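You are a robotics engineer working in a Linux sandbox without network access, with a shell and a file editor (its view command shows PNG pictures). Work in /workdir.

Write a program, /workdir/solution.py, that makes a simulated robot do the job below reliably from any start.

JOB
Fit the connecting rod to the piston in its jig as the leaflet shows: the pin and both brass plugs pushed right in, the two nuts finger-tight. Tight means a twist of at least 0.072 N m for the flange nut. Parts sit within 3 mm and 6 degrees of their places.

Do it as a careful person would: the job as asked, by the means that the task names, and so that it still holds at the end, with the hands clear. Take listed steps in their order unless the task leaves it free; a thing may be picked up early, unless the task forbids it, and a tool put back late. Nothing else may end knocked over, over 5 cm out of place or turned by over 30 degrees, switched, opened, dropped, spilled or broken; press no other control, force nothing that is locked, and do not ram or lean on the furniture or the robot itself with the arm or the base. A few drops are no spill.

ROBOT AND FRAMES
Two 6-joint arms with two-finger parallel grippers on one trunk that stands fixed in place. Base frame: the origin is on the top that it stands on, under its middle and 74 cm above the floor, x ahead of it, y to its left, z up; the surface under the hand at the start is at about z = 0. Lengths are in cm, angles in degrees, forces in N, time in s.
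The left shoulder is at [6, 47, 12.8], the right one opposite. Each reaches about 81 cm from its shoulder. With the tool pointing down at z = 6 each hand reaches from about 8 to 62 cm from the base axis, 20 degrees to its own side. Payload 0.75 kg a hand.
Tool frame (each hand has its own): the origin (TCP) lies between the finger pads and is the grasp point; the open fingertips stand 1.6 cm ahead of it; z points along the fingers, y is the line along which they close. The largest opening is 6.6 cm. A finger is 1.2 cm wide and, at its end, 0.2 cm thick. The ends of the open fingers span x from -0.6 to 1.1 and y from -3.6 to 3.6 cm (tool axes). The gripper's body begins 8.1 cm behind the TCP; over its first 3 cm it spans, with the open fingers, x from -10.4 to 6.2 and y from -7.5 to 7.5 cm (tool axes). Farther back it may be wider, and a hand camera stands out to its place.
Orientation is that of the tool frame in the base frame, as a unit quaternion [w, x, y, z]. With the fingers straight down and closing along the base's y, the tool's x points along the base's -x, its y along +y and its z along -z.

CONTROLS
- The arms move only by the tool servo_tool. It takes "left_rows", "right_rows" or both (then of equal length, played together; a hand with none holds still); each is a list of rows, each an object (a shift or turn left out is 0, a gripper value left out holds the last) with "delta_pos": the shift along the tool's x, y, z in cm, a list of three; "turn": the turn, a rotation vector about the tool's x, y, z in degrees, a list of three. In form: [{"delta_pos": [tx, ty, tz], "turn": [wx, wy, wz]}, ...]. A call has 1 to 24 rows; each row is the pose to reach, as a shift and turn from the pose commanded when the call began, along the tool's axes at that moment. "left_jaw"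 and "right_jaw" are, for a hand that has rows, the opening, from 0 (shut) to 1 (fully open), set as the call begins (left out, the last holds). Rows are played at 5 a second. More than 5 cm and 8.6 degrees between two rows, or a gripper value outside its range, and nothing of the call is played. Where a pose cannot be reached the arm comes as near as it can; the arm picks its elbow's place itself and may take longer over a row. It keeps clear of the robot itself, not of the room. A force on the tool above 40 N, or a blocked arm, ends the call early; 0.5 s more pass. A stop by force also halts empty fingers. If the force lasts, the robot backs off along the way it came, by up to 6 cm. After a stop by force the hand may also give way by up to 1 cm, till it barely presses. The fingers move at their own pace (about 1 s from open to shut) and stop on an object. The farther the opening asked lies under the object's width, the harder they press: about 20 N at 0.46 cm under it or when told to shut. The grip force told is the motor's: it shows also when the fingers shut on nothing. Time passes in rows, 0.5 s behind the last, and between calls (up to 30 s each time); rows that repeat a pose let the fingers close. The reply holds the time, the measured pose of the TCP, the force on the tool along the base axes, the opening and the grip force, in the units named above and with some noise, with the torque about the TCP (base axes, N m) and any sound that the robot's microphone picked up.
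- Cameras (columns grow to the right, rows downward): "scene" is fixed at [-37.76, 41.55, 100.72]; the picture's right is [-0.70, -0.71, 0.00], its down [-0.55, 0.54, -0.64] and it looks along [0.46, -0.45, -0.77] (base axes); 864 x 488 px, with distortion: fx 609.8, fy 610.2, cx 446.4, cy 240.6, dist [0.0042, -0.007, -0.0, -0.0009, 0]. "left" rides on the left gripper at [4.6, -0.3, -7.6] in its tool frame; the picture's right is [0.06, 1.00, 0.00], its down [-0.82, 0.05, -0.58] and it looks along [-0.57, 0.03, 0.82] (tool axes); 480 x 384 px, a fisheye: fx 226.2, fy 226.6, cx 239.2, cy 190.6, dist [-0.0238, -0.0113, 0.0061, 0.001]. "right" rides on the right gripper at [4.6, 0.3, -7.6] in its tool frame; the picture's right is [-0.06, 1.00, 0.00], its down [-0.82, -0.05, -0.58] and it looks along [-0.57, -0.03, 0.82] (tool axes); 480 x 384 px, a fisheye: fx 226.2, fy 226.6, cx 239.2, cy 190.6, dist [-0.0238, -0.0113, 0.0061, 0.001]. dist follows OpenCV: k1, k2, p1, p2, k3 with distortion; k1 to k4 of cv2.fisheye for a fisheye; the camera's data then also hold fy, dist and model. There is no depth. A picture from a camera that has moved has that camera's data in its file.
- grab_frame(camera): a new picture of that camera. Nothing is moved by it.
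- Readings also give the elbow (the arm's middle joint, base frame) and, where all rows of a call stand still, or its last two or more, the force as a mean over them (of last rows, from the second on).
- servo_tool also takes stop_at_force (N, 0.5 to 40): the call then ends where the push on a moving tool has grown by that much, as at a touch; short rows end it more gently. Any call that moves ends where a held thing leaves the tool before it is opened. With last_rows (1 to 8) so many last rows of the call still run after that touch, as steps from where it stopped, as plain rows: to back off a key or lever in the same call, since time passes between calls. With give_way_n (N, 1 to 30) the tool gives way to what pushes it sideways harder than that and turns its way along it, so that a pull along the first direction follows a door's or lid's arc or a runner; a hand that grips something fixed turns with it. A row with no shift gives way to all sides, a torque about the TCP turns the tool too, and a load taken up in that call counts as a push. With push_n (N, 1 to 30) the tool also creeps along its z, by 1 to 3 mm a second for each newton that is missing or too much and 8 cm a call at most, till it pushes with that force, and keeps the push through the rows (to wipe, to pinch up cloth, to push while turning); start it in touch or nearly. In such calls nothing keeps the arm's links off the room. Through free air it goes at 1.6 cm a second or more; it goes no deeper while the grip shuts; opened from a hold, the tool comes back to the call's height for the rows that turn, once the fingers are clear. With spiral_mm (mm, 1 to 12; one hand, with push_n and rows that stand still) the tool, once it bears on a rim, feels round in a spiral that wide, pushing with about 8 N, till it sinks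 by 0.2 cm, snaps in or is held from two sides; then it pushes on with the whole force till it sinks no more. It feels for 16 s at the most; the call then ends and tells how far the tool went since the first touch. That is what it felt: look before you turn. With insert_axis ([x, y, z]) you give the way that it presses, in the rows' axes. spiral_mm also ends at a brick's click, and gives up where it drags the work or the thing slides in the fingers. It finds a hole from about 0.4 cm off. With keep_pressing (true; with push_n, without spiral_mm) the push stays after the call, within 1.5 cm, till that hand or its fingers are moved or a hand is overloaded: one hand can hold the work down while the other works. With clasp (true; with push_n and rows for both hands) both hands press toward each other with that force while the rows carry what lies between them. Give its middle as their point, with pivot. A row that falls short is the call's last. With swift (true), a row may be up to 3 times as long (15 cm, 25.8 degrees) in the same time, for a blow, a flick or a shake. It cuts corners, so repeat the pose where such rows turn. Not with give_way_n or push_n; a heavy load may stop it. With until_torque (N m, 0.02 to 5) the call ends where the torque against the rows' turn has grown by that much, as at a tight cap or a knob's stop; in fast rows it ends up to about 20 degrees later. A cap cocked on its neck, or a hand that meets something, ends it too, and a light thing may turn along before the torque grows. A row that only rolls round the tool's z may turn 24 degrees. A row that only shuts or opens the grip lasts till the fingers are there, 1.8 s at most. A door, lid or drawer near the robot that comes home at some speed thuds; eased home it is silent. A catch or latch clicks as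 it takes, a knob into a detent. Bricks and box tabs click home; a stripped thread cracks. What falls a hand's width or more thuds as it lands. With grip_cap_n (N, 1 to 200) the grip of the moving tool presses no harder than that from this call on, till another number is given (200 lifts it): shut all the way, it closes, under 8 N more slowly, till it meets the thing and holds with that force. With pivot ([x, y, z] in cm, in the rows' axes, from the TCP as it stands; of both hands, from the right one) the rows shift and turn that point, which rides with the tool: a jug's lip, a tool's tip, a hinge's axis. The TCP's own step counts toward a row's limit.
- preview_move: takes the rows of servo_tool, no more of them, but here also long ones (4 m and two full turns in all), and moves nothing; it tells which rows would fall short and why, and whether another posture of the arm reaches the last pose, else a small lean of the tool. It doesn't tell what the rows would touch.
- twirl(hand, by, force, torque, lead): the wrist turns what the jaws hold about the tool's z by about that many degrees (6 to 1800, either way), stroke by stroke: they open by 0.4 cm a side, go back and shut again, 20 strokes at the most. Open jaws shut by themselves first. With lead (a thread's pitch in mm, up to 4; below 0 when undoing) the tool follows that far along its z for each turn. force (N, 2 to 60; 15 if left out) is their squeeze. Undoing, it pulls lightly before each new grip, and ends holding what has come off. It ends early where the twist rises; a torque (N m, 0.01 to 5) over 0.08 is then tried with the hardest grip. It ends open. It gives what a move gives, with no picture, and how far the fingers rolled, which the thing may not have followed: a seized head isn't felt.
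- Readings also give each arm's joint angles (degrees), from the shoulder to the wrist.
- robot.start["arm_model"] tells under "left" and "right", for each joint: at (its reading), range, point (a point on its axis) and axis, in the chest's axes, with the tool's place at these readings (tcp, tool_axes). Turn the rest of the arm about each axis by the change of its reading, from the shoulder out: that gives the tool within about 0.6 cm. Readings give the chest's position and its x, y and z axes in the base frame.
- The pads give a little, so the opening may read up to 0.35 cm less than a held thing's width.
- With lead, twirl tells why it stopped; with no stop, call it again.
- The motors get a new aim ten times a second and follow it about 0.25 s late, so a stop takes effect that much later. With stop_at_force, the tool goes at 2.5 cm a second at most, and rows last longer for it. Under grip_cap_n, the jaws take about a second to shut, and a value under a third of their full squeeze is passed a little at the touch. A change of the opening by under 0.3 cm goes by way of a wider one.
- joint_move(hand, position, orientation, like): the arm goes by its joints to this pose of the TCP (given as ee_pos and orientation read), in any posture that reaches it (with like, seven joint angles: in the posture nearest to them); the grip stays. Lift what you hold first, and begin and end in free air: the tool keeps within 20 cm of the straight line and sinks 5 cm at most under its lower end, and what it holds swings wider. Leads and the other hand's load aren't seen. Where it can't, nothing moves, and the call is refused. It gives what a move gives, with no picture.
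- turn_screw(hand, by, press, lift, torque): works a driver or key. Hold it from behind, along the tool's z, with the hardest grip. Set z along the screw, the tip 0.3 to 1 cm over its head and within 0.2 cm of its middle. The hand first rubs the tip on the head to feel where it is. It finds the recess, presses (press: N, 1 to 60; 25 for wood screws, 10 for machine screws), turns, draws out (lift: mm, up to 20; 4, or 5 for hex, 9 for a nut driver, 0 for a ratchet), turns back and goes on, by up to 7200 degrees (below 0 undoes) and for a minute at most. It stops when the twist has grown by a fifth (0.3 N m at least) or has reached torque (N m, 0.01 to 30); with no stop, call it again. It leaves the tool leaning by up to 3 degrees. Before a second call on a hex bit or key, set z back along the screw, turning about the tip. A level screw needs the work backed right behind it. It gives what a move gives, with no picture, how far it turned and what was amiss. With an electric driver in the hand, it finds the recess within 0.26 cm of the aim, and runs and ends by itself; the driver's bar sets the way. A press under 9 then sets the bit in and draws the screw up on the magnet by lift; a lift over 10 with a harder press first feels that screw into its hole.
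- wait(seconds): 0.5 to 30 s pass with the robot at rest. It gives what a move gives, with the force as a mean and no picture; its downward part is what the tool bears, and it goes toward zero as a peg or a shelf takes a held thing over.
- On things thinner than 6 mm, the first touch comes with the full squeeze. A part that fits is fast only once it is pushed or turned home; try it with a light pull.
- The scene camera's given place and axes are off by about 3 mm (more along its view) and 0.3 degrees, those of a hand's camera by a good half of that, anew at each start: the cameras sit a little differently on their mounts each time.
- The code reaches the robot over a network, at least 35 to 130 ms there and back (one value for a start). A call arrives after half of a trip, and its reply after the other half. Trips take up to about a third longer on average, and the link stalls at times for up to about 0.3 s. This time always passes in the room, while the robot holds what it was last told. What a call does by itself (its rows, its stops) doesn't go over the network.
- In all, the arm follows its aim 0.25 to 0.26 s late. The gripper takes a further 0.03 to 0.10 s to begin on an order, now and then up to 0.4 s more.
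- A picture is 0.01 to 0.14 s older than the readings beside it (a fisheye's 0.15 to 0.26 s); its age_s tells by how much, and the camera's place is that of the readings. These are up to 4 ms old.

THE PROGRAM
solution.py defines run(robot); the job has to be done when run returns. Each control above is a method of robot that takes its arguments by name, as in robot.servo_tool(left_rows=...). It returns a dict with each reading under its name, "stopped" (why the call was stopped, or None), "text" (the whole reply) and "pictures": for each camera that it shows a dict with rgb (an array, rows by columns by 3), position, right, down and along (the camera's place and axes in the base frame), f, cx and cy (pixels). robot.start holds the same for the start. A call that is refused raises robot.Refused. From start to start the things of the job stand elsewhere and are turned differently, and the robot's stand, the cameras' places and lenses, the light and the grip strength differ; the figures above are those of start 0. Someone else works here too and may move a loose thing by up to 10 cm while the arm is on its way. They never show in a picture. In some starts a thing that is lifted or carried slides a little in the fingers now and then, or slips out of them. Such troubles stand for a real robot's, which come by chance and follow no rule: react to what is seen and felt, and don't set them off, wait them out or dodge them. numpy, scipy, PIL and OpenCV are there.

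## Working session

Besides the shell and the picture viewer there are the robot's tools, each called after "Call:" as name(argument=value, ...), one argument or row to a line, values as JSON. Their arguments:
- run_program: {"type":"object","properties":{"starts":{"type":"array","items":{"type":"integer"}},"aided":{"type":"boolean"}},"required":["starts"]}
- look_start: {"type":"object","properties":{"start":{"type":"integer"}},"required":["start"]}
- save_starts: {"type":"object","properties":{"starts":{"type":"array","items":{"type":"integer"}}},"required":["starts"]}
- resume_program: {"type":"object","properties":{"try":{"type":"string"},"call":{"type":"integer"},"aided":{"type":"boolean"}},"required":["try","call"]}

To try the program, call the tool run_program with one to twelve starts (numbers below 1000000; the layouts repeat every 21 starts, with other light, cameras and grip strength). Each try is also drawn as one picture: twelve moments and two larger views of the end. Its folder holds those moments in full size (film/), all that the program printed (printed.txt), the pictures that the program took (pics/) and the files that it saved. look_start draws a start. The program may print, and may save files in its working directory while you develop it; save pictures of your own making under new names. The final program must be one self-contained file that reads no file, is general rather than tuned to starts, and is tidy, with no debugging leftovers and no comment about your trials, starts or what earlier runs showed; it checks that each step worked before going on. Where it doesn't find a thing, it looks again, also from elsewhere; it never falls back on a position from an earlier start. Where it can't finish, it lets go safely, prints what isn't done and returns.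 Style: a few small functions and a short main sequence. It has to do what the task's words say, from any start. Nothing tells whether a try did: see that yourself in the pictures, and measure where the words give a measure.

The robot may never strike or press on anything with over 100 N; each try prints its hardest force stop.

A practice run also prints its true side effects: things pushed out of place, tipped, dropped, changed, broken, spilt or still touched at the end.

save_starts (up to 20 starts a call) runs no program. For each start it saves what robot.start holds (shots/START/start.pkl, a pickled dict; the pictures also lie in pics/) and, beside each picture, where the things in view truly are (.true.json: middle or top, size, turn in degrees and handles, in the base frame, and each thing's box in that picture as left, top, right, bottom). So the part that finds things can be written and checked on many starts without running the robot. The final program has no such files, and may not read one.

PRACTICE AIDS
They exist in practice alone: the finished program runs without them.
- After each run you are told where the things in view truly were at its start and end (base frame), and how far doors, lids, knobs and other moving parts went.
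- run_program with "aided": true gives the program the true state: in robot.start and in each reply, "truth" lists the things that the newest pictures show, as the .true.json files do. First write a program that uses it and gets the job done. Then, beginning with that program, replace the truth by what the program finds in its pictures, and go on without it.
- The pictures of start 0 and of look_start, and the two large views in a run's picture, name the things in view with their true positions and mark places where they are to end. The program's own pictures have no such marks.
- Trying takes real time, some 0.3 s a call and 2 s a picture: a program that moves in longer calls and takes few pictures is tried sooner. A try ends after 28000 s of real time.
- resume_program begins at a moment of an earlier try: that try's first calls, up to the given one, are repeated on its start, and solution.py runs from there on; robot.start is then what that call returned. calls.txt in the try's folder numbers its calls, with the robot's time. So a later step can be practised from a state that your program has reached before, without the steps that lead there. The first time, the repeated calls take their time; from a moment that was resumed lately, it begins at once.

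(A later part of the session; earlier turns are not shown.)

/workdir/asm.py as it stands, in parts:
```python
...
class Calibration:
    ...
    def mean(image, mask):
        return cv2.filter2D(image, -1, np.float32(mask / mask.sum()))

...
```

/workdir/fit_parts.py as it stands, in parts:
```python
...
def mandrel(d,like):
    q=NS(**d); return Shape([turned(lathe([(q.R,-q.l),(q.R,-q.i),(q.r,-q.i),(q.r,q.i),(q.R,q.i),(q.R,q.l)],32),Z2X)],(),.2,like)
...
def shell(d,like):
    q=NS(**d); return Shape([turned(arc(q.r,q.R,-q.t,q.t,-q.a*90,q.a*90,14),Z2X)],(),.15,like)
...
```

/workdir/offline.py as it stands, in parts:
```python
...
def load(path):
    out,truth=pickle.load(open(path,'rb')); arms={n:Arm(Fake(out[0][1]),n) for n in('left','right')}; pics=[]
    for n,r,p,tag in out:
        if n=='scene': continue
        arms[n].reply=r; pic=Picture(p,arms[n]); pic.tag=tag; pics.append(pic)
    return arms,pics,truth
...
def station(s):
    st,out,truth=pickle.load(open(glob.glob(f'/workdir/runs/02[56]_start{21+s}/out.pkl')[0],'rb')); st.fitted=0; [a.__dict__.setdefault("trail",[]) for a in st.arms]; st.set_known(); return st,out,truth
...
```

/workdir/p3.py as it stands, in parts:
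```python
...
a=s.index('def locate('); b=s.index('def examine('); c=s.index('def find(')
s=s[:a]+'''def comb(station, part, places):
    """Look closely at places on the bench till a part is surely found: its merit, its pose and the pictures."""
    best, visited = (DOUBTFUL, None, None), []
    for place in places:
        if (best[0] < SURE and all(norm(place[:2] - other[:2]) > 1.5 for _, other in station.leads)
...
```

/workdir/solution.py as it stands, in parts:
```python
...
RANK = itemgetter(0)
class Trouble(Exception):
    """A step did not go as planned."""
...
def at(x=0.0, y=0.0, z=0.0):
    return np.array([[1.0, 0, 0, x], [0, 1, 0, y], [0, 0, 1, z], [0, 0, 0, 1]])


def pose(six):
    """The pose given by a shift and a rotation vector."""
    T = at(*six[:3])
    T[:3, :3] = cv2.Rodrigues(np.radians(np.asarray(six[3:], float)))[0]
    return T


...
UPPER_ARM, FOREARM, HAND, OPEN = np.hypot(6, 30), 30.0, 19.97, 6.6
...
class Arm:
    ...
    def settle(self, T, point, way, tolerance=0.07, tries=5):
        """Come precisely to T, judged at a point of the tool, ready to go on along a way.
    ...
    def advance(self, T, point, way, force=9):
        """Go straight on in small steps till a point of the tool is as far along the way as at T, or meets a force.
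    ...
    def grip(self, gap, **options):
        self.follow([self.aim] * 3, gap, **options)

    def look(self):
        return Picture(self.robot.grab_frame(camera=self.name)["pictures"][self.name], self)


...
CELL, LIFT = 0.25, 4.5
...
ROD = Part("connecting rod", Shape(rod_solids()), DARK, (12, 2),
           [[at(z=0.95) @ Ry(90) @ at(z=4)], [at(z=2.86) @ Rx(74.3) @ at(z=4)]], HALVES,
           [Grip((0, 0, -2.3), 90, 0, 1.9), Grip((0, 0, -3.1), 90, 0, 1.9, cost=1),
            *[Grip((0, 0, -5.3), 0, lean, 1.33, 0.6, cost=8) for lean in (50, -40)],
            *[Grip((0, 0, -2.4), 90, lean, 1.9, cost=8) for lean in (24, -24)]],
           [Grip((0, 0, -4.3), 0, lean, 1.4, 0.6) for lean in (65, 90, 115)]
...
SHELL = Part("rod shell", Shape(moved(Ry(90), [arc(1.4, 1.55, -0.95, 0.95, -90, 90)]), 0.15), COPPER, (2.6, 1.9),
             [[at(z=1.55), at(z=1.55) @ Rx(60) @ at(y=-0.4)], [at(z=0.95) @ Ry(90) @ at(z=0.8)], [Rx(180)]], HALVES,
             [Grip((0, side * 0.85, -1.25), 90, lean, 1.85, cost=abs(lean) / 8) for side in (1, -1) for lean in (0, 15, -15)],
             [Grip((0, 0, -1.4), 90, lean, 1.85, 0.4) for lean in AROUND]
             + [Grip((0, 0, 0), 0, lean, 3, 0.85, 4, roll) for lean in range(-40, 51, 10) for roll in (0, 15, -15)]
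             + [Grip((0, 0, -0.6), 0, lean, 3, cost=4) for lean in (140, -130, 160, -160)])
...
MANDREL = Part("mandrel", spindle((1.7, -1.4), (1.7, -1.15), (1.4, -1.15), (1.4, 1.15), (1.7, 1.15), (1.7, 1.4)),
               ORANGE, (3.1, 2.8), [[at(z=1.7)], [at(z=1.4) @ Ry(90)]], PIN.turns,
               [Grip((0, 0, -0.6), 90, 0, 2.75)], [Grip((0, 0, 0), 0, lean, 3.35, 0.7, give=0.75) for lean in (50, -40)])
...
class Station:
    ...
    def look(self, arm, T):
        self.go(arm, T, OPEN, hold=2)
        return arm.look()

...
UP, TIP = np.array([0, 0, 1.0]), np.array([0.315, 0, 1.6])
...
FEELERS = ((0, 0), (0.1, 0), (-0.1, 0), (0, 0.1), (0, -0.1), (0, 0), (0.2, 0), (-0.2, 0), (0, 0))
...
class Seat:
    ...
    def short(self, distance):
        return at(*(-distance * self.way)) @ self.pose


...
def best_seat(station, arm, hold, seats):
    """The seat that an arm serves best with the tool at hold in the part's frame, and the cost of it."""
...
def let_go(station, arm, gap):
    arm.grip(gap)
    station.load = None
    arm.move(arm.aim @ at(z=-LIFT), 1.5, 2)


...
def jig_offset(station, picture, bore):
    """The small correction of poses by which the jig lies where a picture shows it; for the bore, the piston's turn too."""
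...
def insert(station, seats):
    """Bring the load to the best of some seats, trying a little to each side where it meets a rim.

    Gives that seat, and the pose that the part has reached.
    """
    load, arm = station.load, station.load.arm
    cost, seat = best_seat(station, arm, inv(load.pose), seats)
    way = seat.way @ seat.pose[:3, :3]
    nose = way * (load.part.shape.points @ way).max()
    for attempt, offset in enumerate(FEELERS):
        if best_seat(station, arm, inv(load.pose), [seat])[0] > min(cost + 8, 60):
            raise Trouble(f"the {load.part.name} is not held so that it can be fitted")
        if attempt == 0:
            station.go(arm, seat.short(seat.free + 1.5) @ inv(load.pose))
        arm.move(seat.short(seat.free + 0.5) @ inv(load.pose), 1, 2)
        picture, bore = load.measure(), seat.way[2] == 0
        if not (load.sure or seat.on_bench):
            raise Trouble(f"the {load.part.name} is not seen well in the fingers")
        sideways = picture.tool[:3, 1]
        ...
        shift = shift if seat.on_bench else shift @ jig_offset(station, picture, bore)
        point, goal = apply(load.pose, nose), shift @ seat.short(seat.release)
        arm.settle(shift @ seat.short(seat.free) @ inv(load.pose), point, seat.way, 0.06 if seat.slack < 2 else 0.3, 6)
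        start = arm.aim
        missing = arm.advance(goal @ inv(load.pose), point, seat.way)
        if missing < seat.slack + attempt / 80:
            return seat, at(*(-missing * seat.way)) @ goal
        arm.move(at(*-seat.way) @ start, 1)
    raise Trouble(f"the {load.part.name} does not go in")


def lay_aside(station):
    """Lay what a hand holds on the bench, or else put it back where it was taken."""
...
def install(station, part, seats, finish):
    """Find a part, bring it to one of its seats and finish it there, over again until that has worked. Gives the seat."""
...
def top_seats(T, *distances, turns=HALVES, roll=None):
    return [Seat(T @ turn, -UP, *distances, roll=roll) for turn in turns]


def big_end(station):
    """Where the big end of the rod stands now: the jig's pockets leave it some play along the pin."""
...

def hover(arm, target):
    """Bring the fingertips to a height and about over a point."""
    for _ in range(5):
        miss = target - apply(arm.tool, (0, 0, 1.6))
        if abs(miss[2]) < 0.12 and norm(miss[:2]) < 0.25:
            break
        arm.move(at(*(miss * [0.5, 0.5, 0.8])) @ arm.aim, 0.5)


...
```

```bash
cd /workdir; sed -n 1090,1300p solution.py
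```

```text
            self.set_known(**{ROD.name: moved(self.holder, ROD.shape.solids)})
            self.leads.append((ROD, self.holder[:3, 3]))

    def inspect(self, target, distances, count=3):
        """Pictures of a target from several sides, by the arm that gets there best."""
        views = {arm: self.room.views(arm, target, distances, count) for arm in self.arms}
        arm = min(self.arms, key=lambda arm: sum(min(cost, 30) for cost, _ in views[arm]) - 3 * (arm is self.busy))
        pictures = []
        for cost, T in views[arm]:
            with suppress(Trouble):
                pictures += [self.look(arm, T)] if cost < 25 else []
        return pictures


# ---------------------------------------------------------------- finding parts

RIVALS = {PLUG: NUT, NUT: PLUG}
GUISES = {SHELL: [((2, 1), RUDDY), ((2.8, 1.9), GLEAM)]}      # the patches of a shell on its edge and of one upside down
FAINT, DOUBTFUL, SURE = 0.12, 0.17, 0.26


def clues(plan, grid, part, colour, count):
    """The patches that may be a part in any of its lays: their scores and poses."""
    guises = [(part.size, colour), *GUISES.get(part, [])]
    return [patch for rank in zip(*[patches(plan, grid, *guise, count) for guise in guises]) for patch in rank]


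def spot(station, pictures, part, place):
    """The likeliest part of a kind within 12 cm of a place: its merit and its pose."""
    i, j = cells(place)
    grid, best = GRID[max(i - 48, 0):i + 48, max(j - 48, 0):j + 48], (0, None)
    found = clues(plan_view(pictures, grid), grid, part, part.colour, 24 if part is PIN else 4)
    for score, patch in found + [(1, at(*place))]:
        if best[0] < SURE and score > 0.12:
            merit, T = recognise(pictures, part, patch[:3, 3])
            merit *= 1.2 * np.sqrt(stripes(pictures, part, T)) if part is PIN else 1
            rival = recognise(pictures, RIVALS[part], patch[:3, 3])[0] if part in RIVALS else 0
            if rival > max(merit, DOUBTFUL):
                station.leads.append((RIVALS[part], T[:3, 3]))
            else:
                best = max(best, (merit, T), key=RANK)
    return best


def likely_places(station, part):
    """Where the survey suggests that a part lies. The pin hardly stands out, so its holder is a clue too."""
    found = clues(station.plan, GRID, part, GLEAM if part is PIN else part.colour, 6)
    if part is PIN:
        found[1:1] = patches(station.plan[::2, ::2], GRID[::2, ::2], (17.6, 4.8), WHITE, 1)
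    return [T[:3, 3] for _, T in found]


def comb(station, part, places):
    """Look closely at places on the bench till a part is surely found: its merit, its pose and the pictures."""
    best, visited = (DOUBTFUL, None, None), []
    while places and best[0] < SURE:
        place = places.pop(0)
        if (all(norm(place[:2] - other[:2]) > 1.5 for _, other in station.leads)
                and all(norm(place[:2] - other[:2]) > 5 for other in visited)):
            visited.append(place)
            pictures = station.inspect([*place[:2], 1], (17, 22, 28))
            if len(pictures) > 1:
                merit, T = spot(station, pictures, part, place)
                best = max(best, (merit, T, pictures), key=RANK)
                if merit > FAINT:
                    places.insert(0, T[:3, 3])
    return best


def examine(station, part, T, reach=0.8):
    """Look at a part that should be within some reach of T among the known things: its merit, its pose and the pictures."""
    pictures = station.inspect(T[:3, 3], (17, 22, 28), 2)
    if not pictures:
        raise Trouble(f"there is no view of the {part.name}")
    shifts = lattice(-reach, reach, -reach, reach, -0.8, reach, 0.1)
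    merit, found = match(pictures, part, tilts(part, T, *np.arange(12, 16 * reach, 12)), shifts, [0.3] * 3 + [8] * 3, 3,
                         station.others(part))
    if merit > FAINT:
        station.set_known(**{part.name: moved(found, part.shape.solids)})
    return merit, found, pictures


def find(station, part, seat):
    """The pose of a part and close pictures of it: by its seat or holder if it was last there, or else on the bench.

    The bench is surveyed anew where it is not found.
    """
    for attempt in range(3):
        if attempt:
            station.survey()
            station.map()
            station.find_holder()
        leads = [place for kind, place in station.leads[::-1] if kind is part]
        for home in [seat.pose] * bool(seat.way[2]) + [station.holder] * (part is ROD):
            if any(norm(place[:2] - home[:2, 3]) < 4 for place in leads):
                merit, T, pictures = examine(station, part, home, 2)
                if merit > DOUBTFUL:
                    return T, pictures
        station.set_known(**{part.name: []})
        station.leads = [lead for lead in station.leads if lead[0] is not part and not attempt]
        _, T, pictures = comb(station, part, leads[:2] + likely_places(station, part))
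        if pictures:
            return T, pictures
    raise Lost(f"the {part.name} is not to be found")


# ---------------------------------------------------------------- choosing a grip

UP, TIP = np.array([0, 0, 1.0]), np.array([0.315, 0, 1.6])
PLAY, EMPTY, STEEPEST = 0.9, 0.45, -0.47
DETOUR, FETCH, UNFIT, SAG = 10, 50, 170, 0.06
FEELERS = ((0, 0), (0.1, 0), (-0.1, 0), (0, 0.1), (0, -0.1), (0, 0), (0.2, 0), (-0.2, 0), (0, 0))


@dataclass
class Seat:
    """Where a part is to go along a way. It is free, and it is let go, so far short of there."""
    pose: np.ndarray
    way: np.ndarray
    free: float
    release: float
    slack: float = 0.25     # by which it may stop short of that
    cost: float = 0
    roll: float = None      # that the wrist should have there
    on_bench: bool = False

    def short(self, distance):
        return at(*(-distance * self.way)) @ self.pose


def bench_seat(T):
    return Seat(T, -UP, 2, 0.1, np.inf, on_bench=True)


def best_seat(station, arm, hold, seats):
    """The seat that an arm serves best with the tool at hold in the part's frame, and the cost of it."""
    def cost(seat):
        tool, before = seat.short(seat.release) @ hold, seat.short(seat.free + 1.5) @ hold
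        twist = 0 if seat.roll is None else abs(arm.joints_for(tool)[5] - seat.roll) / 30
        return seat.cost + twist + station.room.cost(arm, tool) + station.room.cost(arm, before)
    return min([(cost(seat), seat) for seat in seats], key=RANK)


def grips_at(room, arms, poses, grips):
    """The ways to take a part that lies at any of some like poses, the cheapest first: cost, arm, grip and tool pose."""
    tools = [(grip, T @ grip.pose) for grip, T in product(grips, poses)]
    options = [(grip.cost + room.grip_cost(arm, tool, grip.width + PLAY), arm, grip, tool)
               for grip, tool in tools if tool[2, 2] < STEEPEST for arm in arms]
    return sorted([option for option in options if option[0] < np.inf], key=RANK)


def free_places(station, part):
    """Poses on bare bench, the nearest to the jig first."""
    bare = cv2.erode(np.uint8(station.bench & (station.heights < 0.5) & ~around(np.zeros(2), 11)), disc(part.size[0] / 2 + 2.5))
    places = sorted(GRID[::14, ::14][bare[::14, ::14] > 0], key=lambda place: norm((place - station.jig[:2, 3]) * [1, 2]))
    return [at(*place) @ Rz(yaw) for place in places[:30:3] for yaw in AROUND]


class Planner:
    """Chooses how to take a part: for its seat at once, or to lay it on the bench first so that it is taken better."""

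    def __init__(self, station, part, seats):
        self.arms, self.part, self.seats = station.arms, part, seats
        self.room, self.places = Room(station.heights, station.exact), free_places(station, part)
        costs = {(arm, grip): best_seat(station, arm, grip.pose, seats)[0] for arm, grip in product(self.arms, part.grips)}
        self.seat_costs = {key: cost - min(costs.values()) for key, cost in costs.items() if cost < np.inf}

    def choose(self, room, T, ranks):
        """The cost, arm, grip and tool pose of the best way to take the part from T, and the seats to bring it to.

        On the way it may be put down in its lays of so many ranks.
        """
        poses = T @ self.part.turns
        options = [(cost + seat_cost, *pick, self.seats) for (arm, grip), seat_cost in self.seat_costs.items()
                   for cost, *pick in grips_at(room, [arm], poses, [grip])]
        best = min([(UNFIT, None, None, None, None), *options], key=RANK)
        picks = grips_at(room, self.arms, poses, self.part.spare + self.part.grips) if ranks and best[0] > DETOUR else []
        for rank, (cost, arm, grip, tool) in product(range(ranks), picks):
            if cost + DETOUR * (rank + 1) + 2 < best[0]:
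                onward, seat = self.best_place(arm, grip, rank)
                best = min(best, (cost + DETOUR + onward, arm, grip, tool, [seat]), key=RANK)
        return best

    def fetch(self, room, T):
        """The ways to take the part round its middle from any side, only to lay it as it is where there is more room."""
        grips, points = [], apply(T, self.part.shape.points)
        for yaw, lean, reach in product(range(0, 360, 15), (0, 20, -20, 40, -40, 55, -55), (0, 0.4)):
            low, high = np.percentile(apply(Rz(-yaw), points), (0, 100), axis=0)
            grip = Grip((low + high) / 2, 0, lean, high[1] - low[1], reach, FETCH + 5 * (high[1] - low[1] - reach))
            grip.pose, grip.narrowest = inv(T) @ Rz(yaw) @ grip.pose, EMPTY
            x, y, z = apply(inv(grip.pose), self.part.shape.points).T - TIP[:, None]
            met = y[(z < -0.1) & (abs(x) < 0.45 - z / 4)]
            grips += [grip] * bool(len(met) and grip.width - 0.25 < np.ptp(met) and grip.width < OPEN - PLAY)
        lay = at(*-points.mean(0)[:2], -points[:, 2].min()) @ T
        seats = [bench_seat(place @ lay) for place in self.places]
        return [(*pick, seats) for pick in grips_at(room, self.arms, [T], grips) if seats]

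    @lru_cache(maxsize=500)
    def best_place(self, arm, grip, rank):
        """Where a grip best puts the part down in a lay of a rank: the cost from there on, and the seat."""
        best = (np.inf, None)
        for (k, lay), turn in product(enumerate(self.part.lays[rank]), self.part.turns):
            for n, place in enumerate(self.places if (lay @ turn @ grip.pose)[2, 2] < STEEPEST else []):
                if best[0] > DETOUR * rank + 2:
                    cost = self.room.grip_cost(arm, at(z=0.1) @ place @ lay @ turn @ grip.pose, grip.width + PLAY)
                    if cost + DETOUR * rank < min(best[0], UNFIT):
                        best = min(best, (cost + self.onward(n, rank, k if rank else 0), bench_seat(place @ lay @ turn)), key=RANK)
        return best

    @lru_cache(maxsize=2000)
    def onward(self, n, rank, k):
```

```bash
cd /workdir; cat > tmp/sheet217b.py <<'E'
import cv2, numpy as np, glob, sys
ims=[]
for n in ['496_left','513_left','515_left','517_left','519_left','544_right','557_right','573_right','600_right','653_right','700_right','786_right']:
    im=cv2.imread(f'runs/047_start217/pics/{n}.png')[60:230,155:325]
    im=cv2.resize(im,(400,400),interpolation=cv2.INTER_CUBIC); cv2.putText(im,n,(5,20),0,.6,(0,255,255),2); ims.append(im)
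cv2.imwrite('tmp/a.png',np.vstack([np.hstack(ims[i:i+4]) for i in range(0,len(ims),4)]))
E
python tmp/sheet217b.py
```

```text
(no output)
```

View /workdir/tmp/a.png

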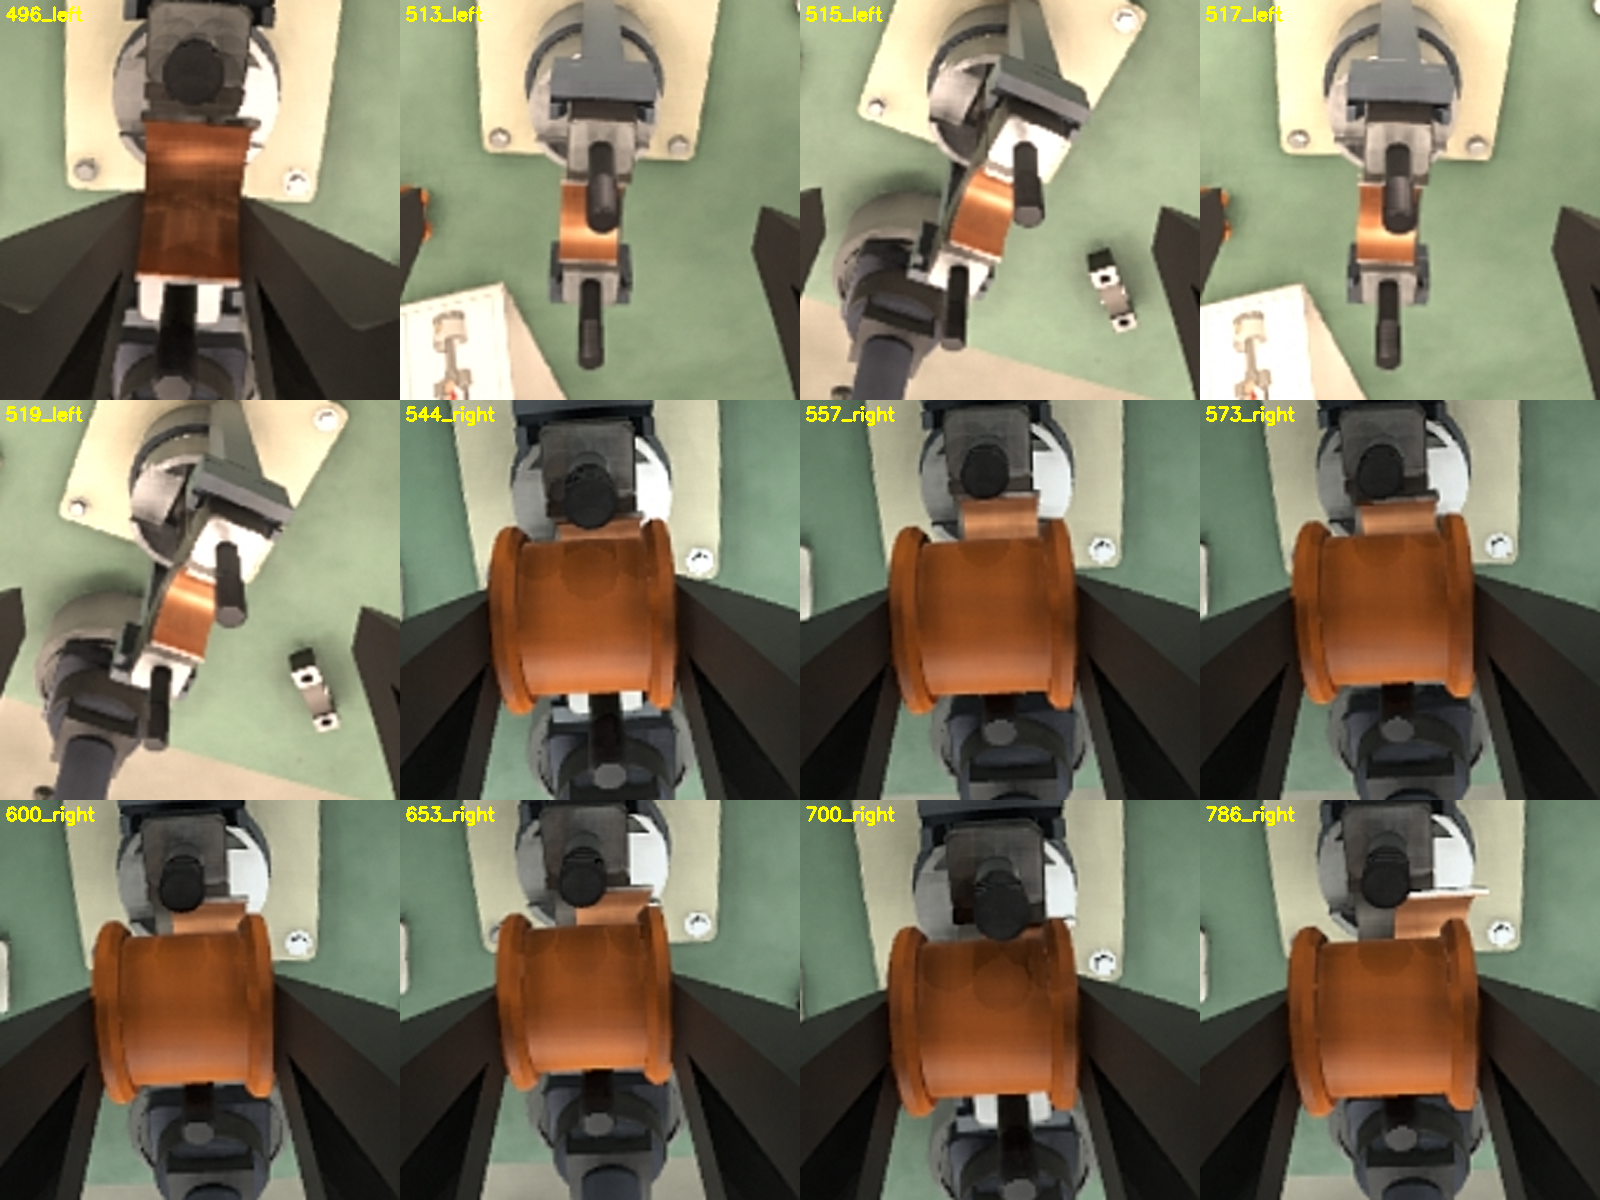

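```bash
cd /workdir; cat > tmp/count_mandrel.py <<'E'
import cv2, numpy as np, glob, json
for run in sorted(glob.glob('runs/04[0-47]_start*')):
    fs=sorted([f for f in glob.glob(run+'/pics/*.png') if 'scene' not in f], key=lambda f:int(f.split('/')[-1].split('_')[0]))
    out=''
    for f in fs:
        im=cv2.imread(f)[125:175,215:255]; h=cv2.cvtColor(im,cv2.COLOR_BGR2HSV)
        big=cv2.cvtColor(cv2.imread(f)[110:190,190:280],cv2.COLOR_BGR2HSV)
        o=((big[...,0]>4)&(big[...,0]<18)&(big[...,1]>170)&(big[...,2]>50)).mean()
        if o>0.5:
            z=json.load(open(f[:-4]+'.json'))['position'][2]; out+='H' if z>24 else 'l'
    print(run,out)
E
timeout 200 python tmp/count_mandrel.py
```

```text
runs/040_start109 lllH
runs/040_start64 lll
runs/040_start65 lH
runs/040_start66 
runs/040_start70 lH
runs/040_start75 
runs/040_start80 lH
runs/040_start82 lH
runs/040_start84 
runs/040_start97 lH
runs/041_start84 
runs/042_start84 
runs/043_start84 
runs/044_start200 lH
runs/044_start201 lll
runs/044_start202 lH
runs/044_start203 lH
runs/044_start204 lH
runs/044_start205 lllH
runs/044_start206 lH
runs/044_start207 llH
runs/044_start208 lH
runs/044_start209 lH
runs/047_start210 lH
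runs/047_start211 lll
runs/047_start212 lH
runs/047_start213 lH
runs/047_start214 lllH
runs/047_start215 lH
runs/047_start216 lH
runs/047_start217 lHHHHHHHHHllHHHHHHHH
runs/047_start218 l
runs/047_start219 lH
```

```bash
cd /workdir; sed -n 1,27p solution.py; sed -n 520,605p solution.py; sed -n 977,1092p solution.py; cat build.py final.py; diff runs/046_start209/solution.py solution.py | tail -80; grep -h "Trying" runs/04*/printed.txt | sort | uniq -c | sort -rn
```

```text
"""Fit a connecting rod to a piston in its jig. Lengths are in cm, angles in degrees."""
from contextlib import suppress
from dataclasses import dataclass
from functools import lru_cache
from itertools import product
from operator import itemgetter

import cv2
import numpy as np
from numpy.linalg import inv, norm
from scipy.optimize import least_squares
from scipy.spatial.transform import Rotation

cv2.setNumThreads(1)
RANK = itemgetter(0)


class Trouble(Exception):
    """A step did not go as planned."""


class Lost(Exception):
    """The job cannot be finished."""


# ---------------------------------------------------------------- poses


    @property
    def aim(self):
        """The true pose that the last command stands for."""
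        return self.tool_at(inverse(inv(self.shoulder) @ self.sent))

    def play(self, steps, gap=None, **options):
        """Play shifts and turns from the last command as rows. Tells whether a twist that was waited for has come."""
        if gap is not None:
            options[self.name + "_jaw"] = float(np.clip(gap / OPEN, 0, 1))
        options[self.name + "_rows"] = [{"delta_pos": list(d[:3]), "turn": list(d[3:])} for d in steps]
        try:
            self.reply = self.robot.servo_tool(**options)
        except self.robot.Refused as refusal:
            raise Trouble(f"a move of the {self.name} arm was refused") from refusal
        done = not self.reply["stopped"] and "out of reach" not in self.reply["text"]
        self.sent = self.sent @ pose(steps[-1]) if done else self.reading
        if not done and "until_torque" not in options:
            raise Trouble(f"the {self.name} arm was stopped: {self.reply['stopped'] or 'out of reach'}")
        return not done

    def follow(self, path, gap=None, **options):
        commands = [self.sent] + [self.shoulder @ forward(self.joints_for(T)) for T in path]
        rows = [T for a, b in zip(commands, commands[1:]) for T in line(a, b, 4.8)]
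        return any(self.play([six(inv(self.sent) @ T) for T in rows[first:first + 24]], gap, **options)
                   for first in range(0, len(rows), 24))

    def roll(self, angle, **options):
        angles = [*np.linspace(0, angle, int(abs(angle) / 22) + 2)[1:], angle]
        return self.play([[0, 0, 0, 0, 0, float(a)] for a in angles], **options)

    def move(self, T, step=3.0, hold=1, **options):
        return self.follow(line(self.aim, T, step) + [T] * hold, **options)

    def swing(self, start, end):
        """Poses from start to end along which every joint turns evenly."""
        a, b = self.joints_for(start), self.joints_for(end)
        coarse = [self.tool_at(q) for q in np.linspace(a, b, 9)]
        steps = np.array([six(inv(A) @ B) for A, B in zip(coarse, coarse[1:])])
        count = int(8 * max(norm(steps[:, :3], axis=1).max() / 4, norm(steps[:, 3:], axis=1).max() / 8)) + 1
        return [self.tool_at(q) for q in np.linspace(a, b, count + 1)[1:]]

    def settle(self, T, point, way, tolerance=0.07, tries=5):
        """Come precisely to T, judged at a point of the tool, ready to go on along a way.

        Friction leaves each joint short of its aim, but alike after a like run-up: the miss is learned and made up for.
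        """
        aim, centre = T, at(*point)
        trend = self.joints_for(at(*way) @ T) - self.joints_for(T)
        run_up = np.clip(1.2 * trend, -5, 5) + np.sign(trend) * RUN_UP
        for attempt in range(tries):
            q = self.joints_for(aim)
            path = [self.tool_at(q - run_up * part) for part in (1, 1, 0.7, 0.4, 0.2, 0.08, 0, 0, 0)]
            self.follow(line(self.aim, path[0]) + path[1:])
            miss = six(inv(self.tool @ centre) @ T @ centre)
            shift = T[:3, :3] @ miss[:3]
            if -unit(shift) @ self.force > 15 or attempt and shift[2] < -1.1:
                raise Trouble(f"the {self.name} arm rests on something")
            if norm(np.cross(shift, way)) < tolerance and abs(shift @ way) < 0.25 and norm(miss[3:]) < 0.8:
                return
            aim = aim @ centre @ pose(miss * (0.7 if attempt else 1)) @ inv(centre)

    def advance(self, T, point, way, force=9):
        """Go straight on in small steps till a point of the tool is as far along the way as at T, or meets a force.

        Gives the distance that is still missing.
        """
        start, origin = self.aim, apply(self.tool, point)
        distance, asked, done, push = (apply(T, point) - origin) @ way, 0, 0, 0
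        while distance - done > 0.06 and push < force and asked - done < 1.6:
            asked += np.clip(0.6 * (distance - done), 0.1, 0.55 if push < 5 else 0.25)
            self.move(at(*(asked * way)) @ start, 0.3)
            done, push = (apply(self.tool, point) - origin) @ way, -way @ self.force
        return distance - done

    def grip(self, gap, **options):
        self.follow([self.aim] * 3, gap, **options)

    def look(self):
        return Picture(self.robot.grab_frame(camera=self.name)["pictures"][self.name], self)


# ---------------------------------------------------------------- calibration on the jig

ARM_SPREAD = np.array([1, 1, 1, 3, 2.5, 3, 0.2, 0.2, 0.2, 0.3, 0.3, 0.3])

class Station:
    """Both arms and what they have seen."""

    def __init__(self, robot):
        self.arms = [Arm(robot, "left"), Arm(robot, "right")]
        self.room, self.busy, self.surveys = Room(tops([]), tops([])), None, 0
        self.pictures, self.known, self.leads, self.load = [], {}, [], None
        self.unfitted = [ROD, PIN, PLUG, PLUG, SHELL, MANDREL, CAP, NUT, NUT]

    def go(self, arm, T, gap=None, hold=0):
        """Take an arm to T, the other one being out of its way."""
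        if self.busy not in (None, arm):
            self.park(self.busy)
        self.busy = arm
        points = [hand_points(arm.gap), self.load.points if self.load else hand_points(gap or 0)]
        try:
            path = [arm.aim, *self.room.route(arm, T, np.vstack(points))]
            arm.follow(path[1:] + [T] * hold, gap)
        except Trouble:
            arm.shunned.append(T)
            raise
        arm.trail.append(path)

    def park(self, arm):
        """Take an arm aside; where no way leads there, it first goes back the way that it came."""
        try:
            self.go(arm, at(26, 47 * arm.side, 33) @ DOWN)
        except Trouble:
            if not arm.trail:
                raise
            arm.follow(arm.trail.pop()[::-1])
            self.park(arm)
        self.busy, arm.trail = None, []

    def look(self, arm, T):
        self.go(arm, T, OPEN, hold=2)
        return arm.look()

    def survey(self):
        """Look over the whole bench, each time from somewhat other places."""
        turn = (0, 25, -25)[self.surveys % 3]
        self.surveys += 1
        self.pictures = [self.look(arm, at(x, y * arm.side, 31) @ Rz(turn) @ DOWN @ Ry(lean)) for arm in self.arms
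                         for x, y, lean in ((24, 40, 0), (27, 22, 0), (17, 15, 0), (6, 23, 12))]

    def map(self):
        """Turn the survey into a view from above and the heights of all things."""
        heights = carve(self.pictures)
        rim = cv2.convexHull(cv2.findNonZero(np.uint8(heights == 0)))
        self.bench = cv2.erode(cv2.fillConvexPoly(np.zeros_like(heights), rim, 1), disc(1), borderValue=0) > 0
        heights *= self.bench
        for foot, radius, height in FEET:
            heights[around(foot, radius)] = np.minimum(heights, height)[around(foot, radius)]
            self.bench &= ~around(foot, radius - 1) | (heights == 0)
        self.bench &= heights < 28
        self.plan = plan_view(self.pictures, GRID) * self.bench[..., None]
        self.carved = heights
        self.set_known()

    def set_known(self, **solids):
        """Put the exact heights of known things in the place of the carved ones."""
        self.known.update(solids)
        self.exact = tops(sum(self.known.values(), []))
        near = cv2.dilate(self.exact, disc(1.5)) > 0
        self.heights = np.where(self.exact > 0, self.exact, np.minimum(self.carved, np.where(near, 3.5, 28)))
        self.room = Room(np.maximum(self.heights, 2), self.exact)

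    def room_about(self, pictures, part, T):
        """What close pictures show to stand round a part."""
        seen = carve(pictures, (part.shape, T))
        self.carved = np.minimum(self.carved, np.maximum(seen, 2))
        self.set_known()
        near = around(T[:3, 3], 8) & (self.exact == 0)
        return Room(np.where(near, np.minimum(seen, np.maximum(self.heights, 3.5)), self.heights),
                    tops(self.others(part)), apply(T, part.shape.points)[:, 2].min())

    def others(self, part):
        """The known solids that may hide a part."""
        return [solid for name, solids in self.known.items() if name != part.name for solid in solids]

    def forget(self, part, T):
        """Strike a part that has been taken off the map."""
        self.plan[cv2.dilate(tops(moved(at(z=1) @ T, part.shape.solids)), disc(1)) > 0] = 0
        self.leads = [lead for lead in self.leads if norm(lead[1][:2] - T[:2, 3]) > 2]

    def calibrate(self):
        """Find the jig, and by it the errors of both arms."""
        for arm in self.arms:
            arm.mount = find_mount([picture for picture in self.pictures if picture.arm is arm])
        self.map()
        guesses = [T @ Rz(yaw) for _, T in patches(self.plan, GRID, (13.2, 13.2), BEIGE, 3) for yaw in range(0, 180, 15)]
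        self.calibration = None
        for arm, overview in zip(self.arms, self.pictures[2::4]):
            rough = sight([overview], JIG, guesses, 4)[0]
            rough = at(*rough[:2, 3]) @ Rz(heading(rough[:, 0]) % 180)
            self.calibration = self.calibration or Calibration(self.arms, rough)
            poses = [view([*rough[:2, 3], 9], -azimuth * arm.side, *rest) for azimuth, *rest in JIG_VIEWS]
            for T in [T for T in poses if self.room.cost(arm, T, hand_points(OPEN)) < 10][:4]:
                self.pictures.append(self.look(arm, T))
                self.calibration.add(self.pictures[-1], *sight(self.pictures[-1:], JIG, [rough], 1))
        self.jig = self.calibration.refine(self.pictures)
        self.known["jig"] = moved(self.jig, JIG.solids)
        self.map()

    def find_holder(self):
        """Find the rod's holder. Its pose is that of the rod in it."""
        fits = []
        for _, T in patches(self.plan, GRID, (9.6, 9), GREY, 3):
            pictures = sorted(self.pictures, key=lambda picture: norm(picture.pixels(T[:3, 3]) - picture.centre))[:3]
            fits.append(sight(pictures, HOLDER, [T @ at(z=13) @ Rz(yaw) for yaw in range(0, 180, 15)], 3, [1, 1, 0.1, 0.3, 0.3, 5]))
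        self.holder = max(fits, key=itemgetter(1))[0]
        self.set_known(holder=moved(self.holder, HOLDER.solids))
        if ROD in self.unfitted:
            self.set_known(**{ROD.name: moved(self.holder, ROD.shape.solids)})
            self.leads.append((ROD, self.holder[:3, 3]))

import glob
src=''.join(open(f).read() for f in sorted(glob.glob('/workdir/src/[a-z]_*.py')))
open('/workdir/asm.py','w').write(src.rstrip()+'\n')
print(len(src.splitlines()),'lines')
"""asm.py -> tidy self-contained file"""
import re,sys
s=open('/workdir/asm.py').read()
def rep(a,b):
    global s
    assert s.count(a)==1,a
    s=s.replace(a,b)
rep('def note(*words):\n    pass\n\n\n','')
rep('''        except Trouble as trouble:
            note("TROUBLE", part.name, trouble)
''','''        except Trouble as trouble:
            print(f"Trying again because {trouble}.")
''')
s=re.sub(r'^ *note\(.*\)\n','',s,flags=re.M)
rep('start, gap, before = arm.joints[5], arm.gap, arm.reply[arm.name + "_torque"]','gap = arm.gap')
rep('    cost, arm, grip, tool, goals = min(','    _, arm, grip, tool, goals = min(')
assert 'note(' not in s
open(sys.argv[1],'w').write(s)
print(len(s.splitlines()),'lines; longest',max(map(len,s.splitlines())))
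>         let_go(station, arm, 2.6)
>         merit, T, _ = examine(station, part, at(*seat.pose[:3, 3]) @ Rz(heading(arm.tool[:, 0]) + 180))
>         miss = T[:3, 3] - seat.pose[:3, 3]
>         if merit < DOUBTFUL or norm(miss[:2]) > 0.4:
>             raise Trouble("the nut has not stayed on its stud")
>         if tight and miss[2] < 0.2:
>             return
>         height = max(miss[2], 0)
>     raise Lost("the nut does not come tight")
> 
> 
> def take_stock(station):
>     """Look over the bench till the jig and the rod's holder are found."""
>     for _ in range(3):
>         with suppress(Trouble):
>             station.survey()
>             station.calibrate()
>             return station.find_holder()
>     raise Lost("the jig is not to be found")
> 
> 
> def assemble(station):
>     take_stock(station)
>     install(station, ROD, top_seats(station.jig @ at(z=SPLIT), 4.3, 0.05), drop_in)
>     side = side_of(station, install(station, PIN, bore_seats(station.jig, 0, (0, 180), 5.7, 2.35, 0.8), push_in))
>     fit_plug(station, side)
>     fit_plug(station, side + 180)
>     secure_plug(station, side)
>     for part, *distances in ((SHELL, 2.2, 0.5), (MANDREL, 2.6, 0.05), (CAP, 4, 0.8)):
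>         install(station, part, top_seats(big_end(station), *distances), drop_in)
>     for y in (STUD_Y, -STUD_Y):
>         stud = big_end(station) @ at(0, y, CAP_HEIGHT)
>         install(station, NUT, top_seats(stud, 1.7, 0.5, 0.43, turns=[Rz(a) for a in AROUND], roll=-115), screw_on)
>     secure_plug(station, side + 180)
>     secure_plug(station, side)
> 
> 
4c1650
<     log=Log(robot); st=Station(log); log.station=st
---
>     station = Station(robot)
6,33c1652,1660
<         st.unfitted=[]; take_stock(st); st.set_known(**{ROD.name: moved(st.jig@at(z=SPLIT),ROD.shape.solids), CAP.name: moved(st.jig@at(z=SPLIT),CAP.shape.solids)})
<         for y in (STUD_Y,-STUD_Y):
<             place=st.jig@at(0,y,SPLIT+CAP_HEIGHT)
<             merit,T,_=max([examine(st,NUT,place)],key=RANK); pics=_
<             merit,T=match(pics,NUT,[at(*T[:3,3])@Rz(a) for a in range(0,60,6)],lattice(*[-.2,.2]*3,.1),[.2]*3+[.5,.5,8],3,st.others(NUT))
<             arm=st.busy; foot=np.r_[T[:2,3],place[2,3]]
<             tool=min([at(*(foot+.42*UP))@Rz(heading(T[:,0])+a)@DOWN@at(*-TIP) for a in range(0,360,60)],key=lambda t:abs(arm.joints_for(t)[5]))
<             st.go(arm,at(z=4)@tool,2.4); off=jig_offset(st,arm.look(),False); arm.move(at(z=2)@tool)
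<             def steps(tag,angles):
<                 start=arm.aim
<                 for a in angles:
<                     arm.follow([start@at(*TIP)@Rz(a)@at(*-TIP)]*4); r=arm.reply
<                     log.fresh={}; log.grab_frame(camera=arm.name)
<                     n=[t for t in log.tell('flange nut') if norm(np.array(t[0][:2])-foot[:2])<1.5]
<                     log.note('M',tag,a,'roll',arm.joints[5],'gap',arm.gap,'T',r[arm.name+'_torque'],'F',r[arm.name+'_force'],n)
<             arm.settle(at(z=1)@tool,TIP,-UP,.1,3); arm.advance(tool,TIP,-UP)
<             if y<0: arm.grip(2.4,grip_cap_n=15)
<             log.note('TIGHT',tighten(arm,foot),arm.reply[arm.name+'_grip_force']); arm.grip(2.4,grip_cap_n=200); arm.move(at(z=2)@arm.aim)
<             log.fresh={}; log.grab_frame(camera=arm.name)
<             yaw=[t[1] for t in log.tell('flange nut') if norm(np.array(t[0][:2])-foot[:2])<1.5][0]; log.note('YAW',yaw)
<             tool=min([at(*(foot+.42*UP))@Rz(heading(T[:,0])+yaw-(76 if y>0 else 134)+a)@DOWN@at(*-TIP) for a in range(0,360,60)],key=lambda t:abs(arm.joints_for(t)[5]))
<             arm.move(at(z=2)@tool)
<             steps('free',(0,2,4,6,8,10,12)); arm.move(at(z=2)@tool)
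<             arm.settle(at(z=1)@tool,TIP,-UP,.1,3); arm.advance(tool,TIP,-UP); arm.grip(0)
<             steps('held',(0,1,2,3,4,5,6,7,8,9,10,12,14,16))
<             let_go(st,arm,2.6)
<         log.note('END')
<     except BaseException: log.note('CRASH',traceback.format_exc()); raise
---
>         assemble(station)
>     except (Trouble, Lost) as trouble:
>         print(f"Stopped because {trouble}. Not done:", ", ".join(part.name for part in station.unfitted))
>     for _ in range(3):
>         with suppress(Trouble):
>             if station.load:
>                 lay_aside(station)
>             if station.busy:
>                 station.park(station.busy)
      9 Trying again because the plug was not gripped well.
      4 Trying again because the left arm was stopped: out of reach.
      3 Trying again because the right arm was stopped: stopped in row 6 (right hand): the held thing left the tool; the commanded pose is now the measured one.
      3 Trying again because the pin was not gripped well.
      2 Trying again because the rod shell was not gripped well.
      2 Trying again because the right arm was stopped: stopped in row 3 (right hand): the held thing left the tool; the commanded pose is now the measured one.
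      1 Trying again because the rod shell has slipped out.
      1 Trying again because the rod shell does not go in.
      1 Trying again because the right arm was stopped: stopped in row 9 (right hand): the held thing left the tool; the commanded pose is now the measured one.
      1 Trying again because the right arm was stopped: stopped in row 8 (right hand): the held thing left the tool; the commanded pose is now the measured one.
      1 Trying again because the right arm was stopped: stopped in row 24 (right hand): the held thing left the tool; the commanded pose is now the measured one.
      1 Trying again because the right arm was stopped: stopped in row 20 (right hand): the held thing left the tool; the commanded pose is now the measured one.
      1 Trying again because the right arm was stopped: stopped in row 2 (right hand): the held thing left the tool; the commanded pose is now the measured one.
      1 Trying again because the right arm was stopped: stopped in row 17 (right hand): the held thing left the tool; the commanded pose is now the measured one.
      1 Trying again because the right arm was stopped: stopped in row 15 (right hand): the held thing left the tool; the commanded pose is now the measured one.
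      1 Trying again because the right arm was stopped: stopped in row 14 (right hand): the held thing left the tool; the commanded pose is now the measured one.
      1 Trying again because the right arm was stopped: stopped in row 10 (right hand): the held thing left the tool; the commanded pose is now the measured one.
      1 Trying again because the right arm was stopped: stopped in row 1 (right hand): the held thing left the tool; the commanded pose is now the measured one.
      1 Trying again because the plug is no longer there.
      1 Trying again because the plug has not stayed in the bore.
      1 Trying again because the plug does not go in.
      1 Trying again because the pin is no longer there.
      1 Trying again because the pin has slipped out.
      1 Trying again because the nut was not gripped well.
      1 Trying again because the nut is no longer there.
      1 Trying again because the mandrel does not go in.
      1 Trying again because the left arm was stopped: stopped in row 6 (left hand): the held thing left the tool; the commanded pose is now the measured one.
      1 Trying again because the left arm was stopped: stopped in row 16 (left hand): the held thing left the tool; the commanded pose is now the measured one.
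```

```bash
cd /workdir; cp -r src tmp/src_047; cat > tmp/patch48.py <<'E'
import glob
files={f:open(f).read() for f in sorted(glob.glob('src/[a-z]_*.py'))}
def rep(a,b):
    hits=[f for f,s in files.items() if a in s]
    assert len(hits)==1 and files[hits[0]].count(a)==1,(a,hits)
    files[hits[0]]=files[hits[0]].replace(a,b)
rep('''class Lost(Exception):
''','''class Jam(Exception):
    """The mandrel does not go into the shell."""


class Lost(Exception):
''')
rep('''FEELERS = ((0, 0), (0.1, 0), (-0.1, 0), (0, 0.1), (0, -0.1), (0, 0), (0.2, 0), (-0.2, 0), (0, 0))
''','''FEELERS = ((0, 0), (0.1, 0), (-0.1, 0), (0, 0.1), (0, -0.1), (0, 0), (0.2, 0), (-0.2, 0), (0, 0))
FEW_FEELERS = ((0, 0), (0, 0.1), (0, -0.1))     # for the mandrel, which may push the shell aside
''')
rep('''    for attempt, offset in enumerate(FEELERS):
''','''    on_shell = load.part is MANDREL and not seat.on_bench
    for attempt, offset in enumerate(FEW_FEELERS if on_shell else FEELERS):
''')
rep('''    raise Trouble(f"the {load.part.name} does not go in")
''','''    raise Jam if on_shell else Trouble(f"the {load.part.name} does not go in")
''')
rep('''def hover(arm, target):
''','''def set_flush(station):
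    """Lay the load aside and pinch the big end, which slides the shell flush with it."""
    if station.load:
        lay_aside(station)
    seats, hold = top_seats(big_end(station), LIFT, 0), ROD.grips[0].pose
    _, seat, arm = min([(*best_seat(station, arm, hold, seats), arm) for arm in station.arms], key=RANK)
    picture = station.look(arm, seat.short(LIFT + 2) @ hold)
    goal = jig_offset(station, picture, False) @ seat.pose @ hold
    arm.settle(goal @ at(z=-2), TIP, -UP, 0.06, 5)
    arm.advance(goal, TIP, -UP)
    arm.grip(0)
    let_go(station, arm, OPEN)


def fit_bearing(station):
    """Fit the shell and the mandrel. A shell that stands out keeps the mandrel out: it is set flush and checked anew."""
    for _ in range(6):
        seat = install(station, SHELL, top_seats(big_end(station), 2.2, 0.5), drop_in)
        with suppress(Jam):
            return install(station, MANDREL, top_seats(big_end(station), 2.6, 0.05), drop_in)
        print("Checking the shell again because the mandrel does not go in.")
        station.unfitted.append(SHELL)
        station.leads.append((SHELL, seat.pose[:3, 3]))
        with suppress(Trouble):
            set_flush(station)
    raise Lost("the mandrel does not go in")


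def hover(arm, target):
''')
for f,s in files.items(): open(f,'w').write(s)
E
python tmp/patch48.py; grep -n -B3 -A6 "for part, \*distances" src/*.py; grep -n "^LIFT\|LIFT =\|LIFT, " solution.py | head -3; grep -n "grab_frame" runs/047_start217/calls.txt | sed -n 112,140p | tr '\n' ';'
```

```text
src/k_steps.py-239-    fit_plug(station, side)
src/k_steps.py-240-    fit_plug(station, side + 180)
src/k_steps.py-241-    secure_plug(station, side)
src/k_steps.py:242:    for part, *distances in ((SHELL, 2.2, 0.5), (MANDREL, 2.6, 0.05), (CAP, 4, 0.8)):
src/k_steps.py-243-        install(station, part, top_seats(big_end(station), *distances), drop_in)
src/k_steps.py-244-    for y in (STUD_Y, -STUD_Y):
src/k_steps.py-245-        stud = big_end(station) @ at(0, y, CAP_HEIGHT)
src/k_steps.py-246-        install(station, NUT, top_seats(stud, 1.7, 0.5, 0.43, turns=[Rz(a) for a in AROUND], roll=-115), screw_on)
src/k_steps.py-247-    secure_plug(station, side + 180)
src/k_steps.py-248-    secure_plug(station, side)
656:CELL, LIFT = 0.25, 4.5
1428:        insert(station, seats or [Seat(load.origin, -UP, LIFT, 0.1, 0.4, on_bench=True)])
445:445 989.1 s grab_frame;462:462 1022.6 s grab_frame;464:464 1027.9 s grab_frame;466:466 1033.7 s grab_frame;468:468 1039.0 s grab_frame;471:471 1052.0 s grab_frame;473:473 1058.3 s grab_frame;475:475 1063.6 s grab_frame;477:477 1069.1 s grab_frame;488:488 1084.0 s grab_frame;492:492 1096.8 s grab_frame;504:504 1114.6 s grab_frame;520:520 1134.9 s grab_frame;533:533 1153.5 s grab_frame;546:546 1171.2 s grab_frame;559:559 1191.3 s grab_frame;570:570 1206.8 s grab_frame;581:581 1222.5 s grab_frame;598:598 1249.5 s grab_frame;610:610 1270.8 s grab_frame;622:622 1292.2 s grab_frame;624:624 1295.4 s grab_frame;626:626 1299.1 s grab_frame;628:628 1304.3 s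 grab_frame;640:640 1321.5 s grab_frame;644:644 1334.4 s grab_frame;656:656 1351.0 s grab_frame;670:670 1372.4 s grab_frame;683:683 1391.1 s grab_frame;
```

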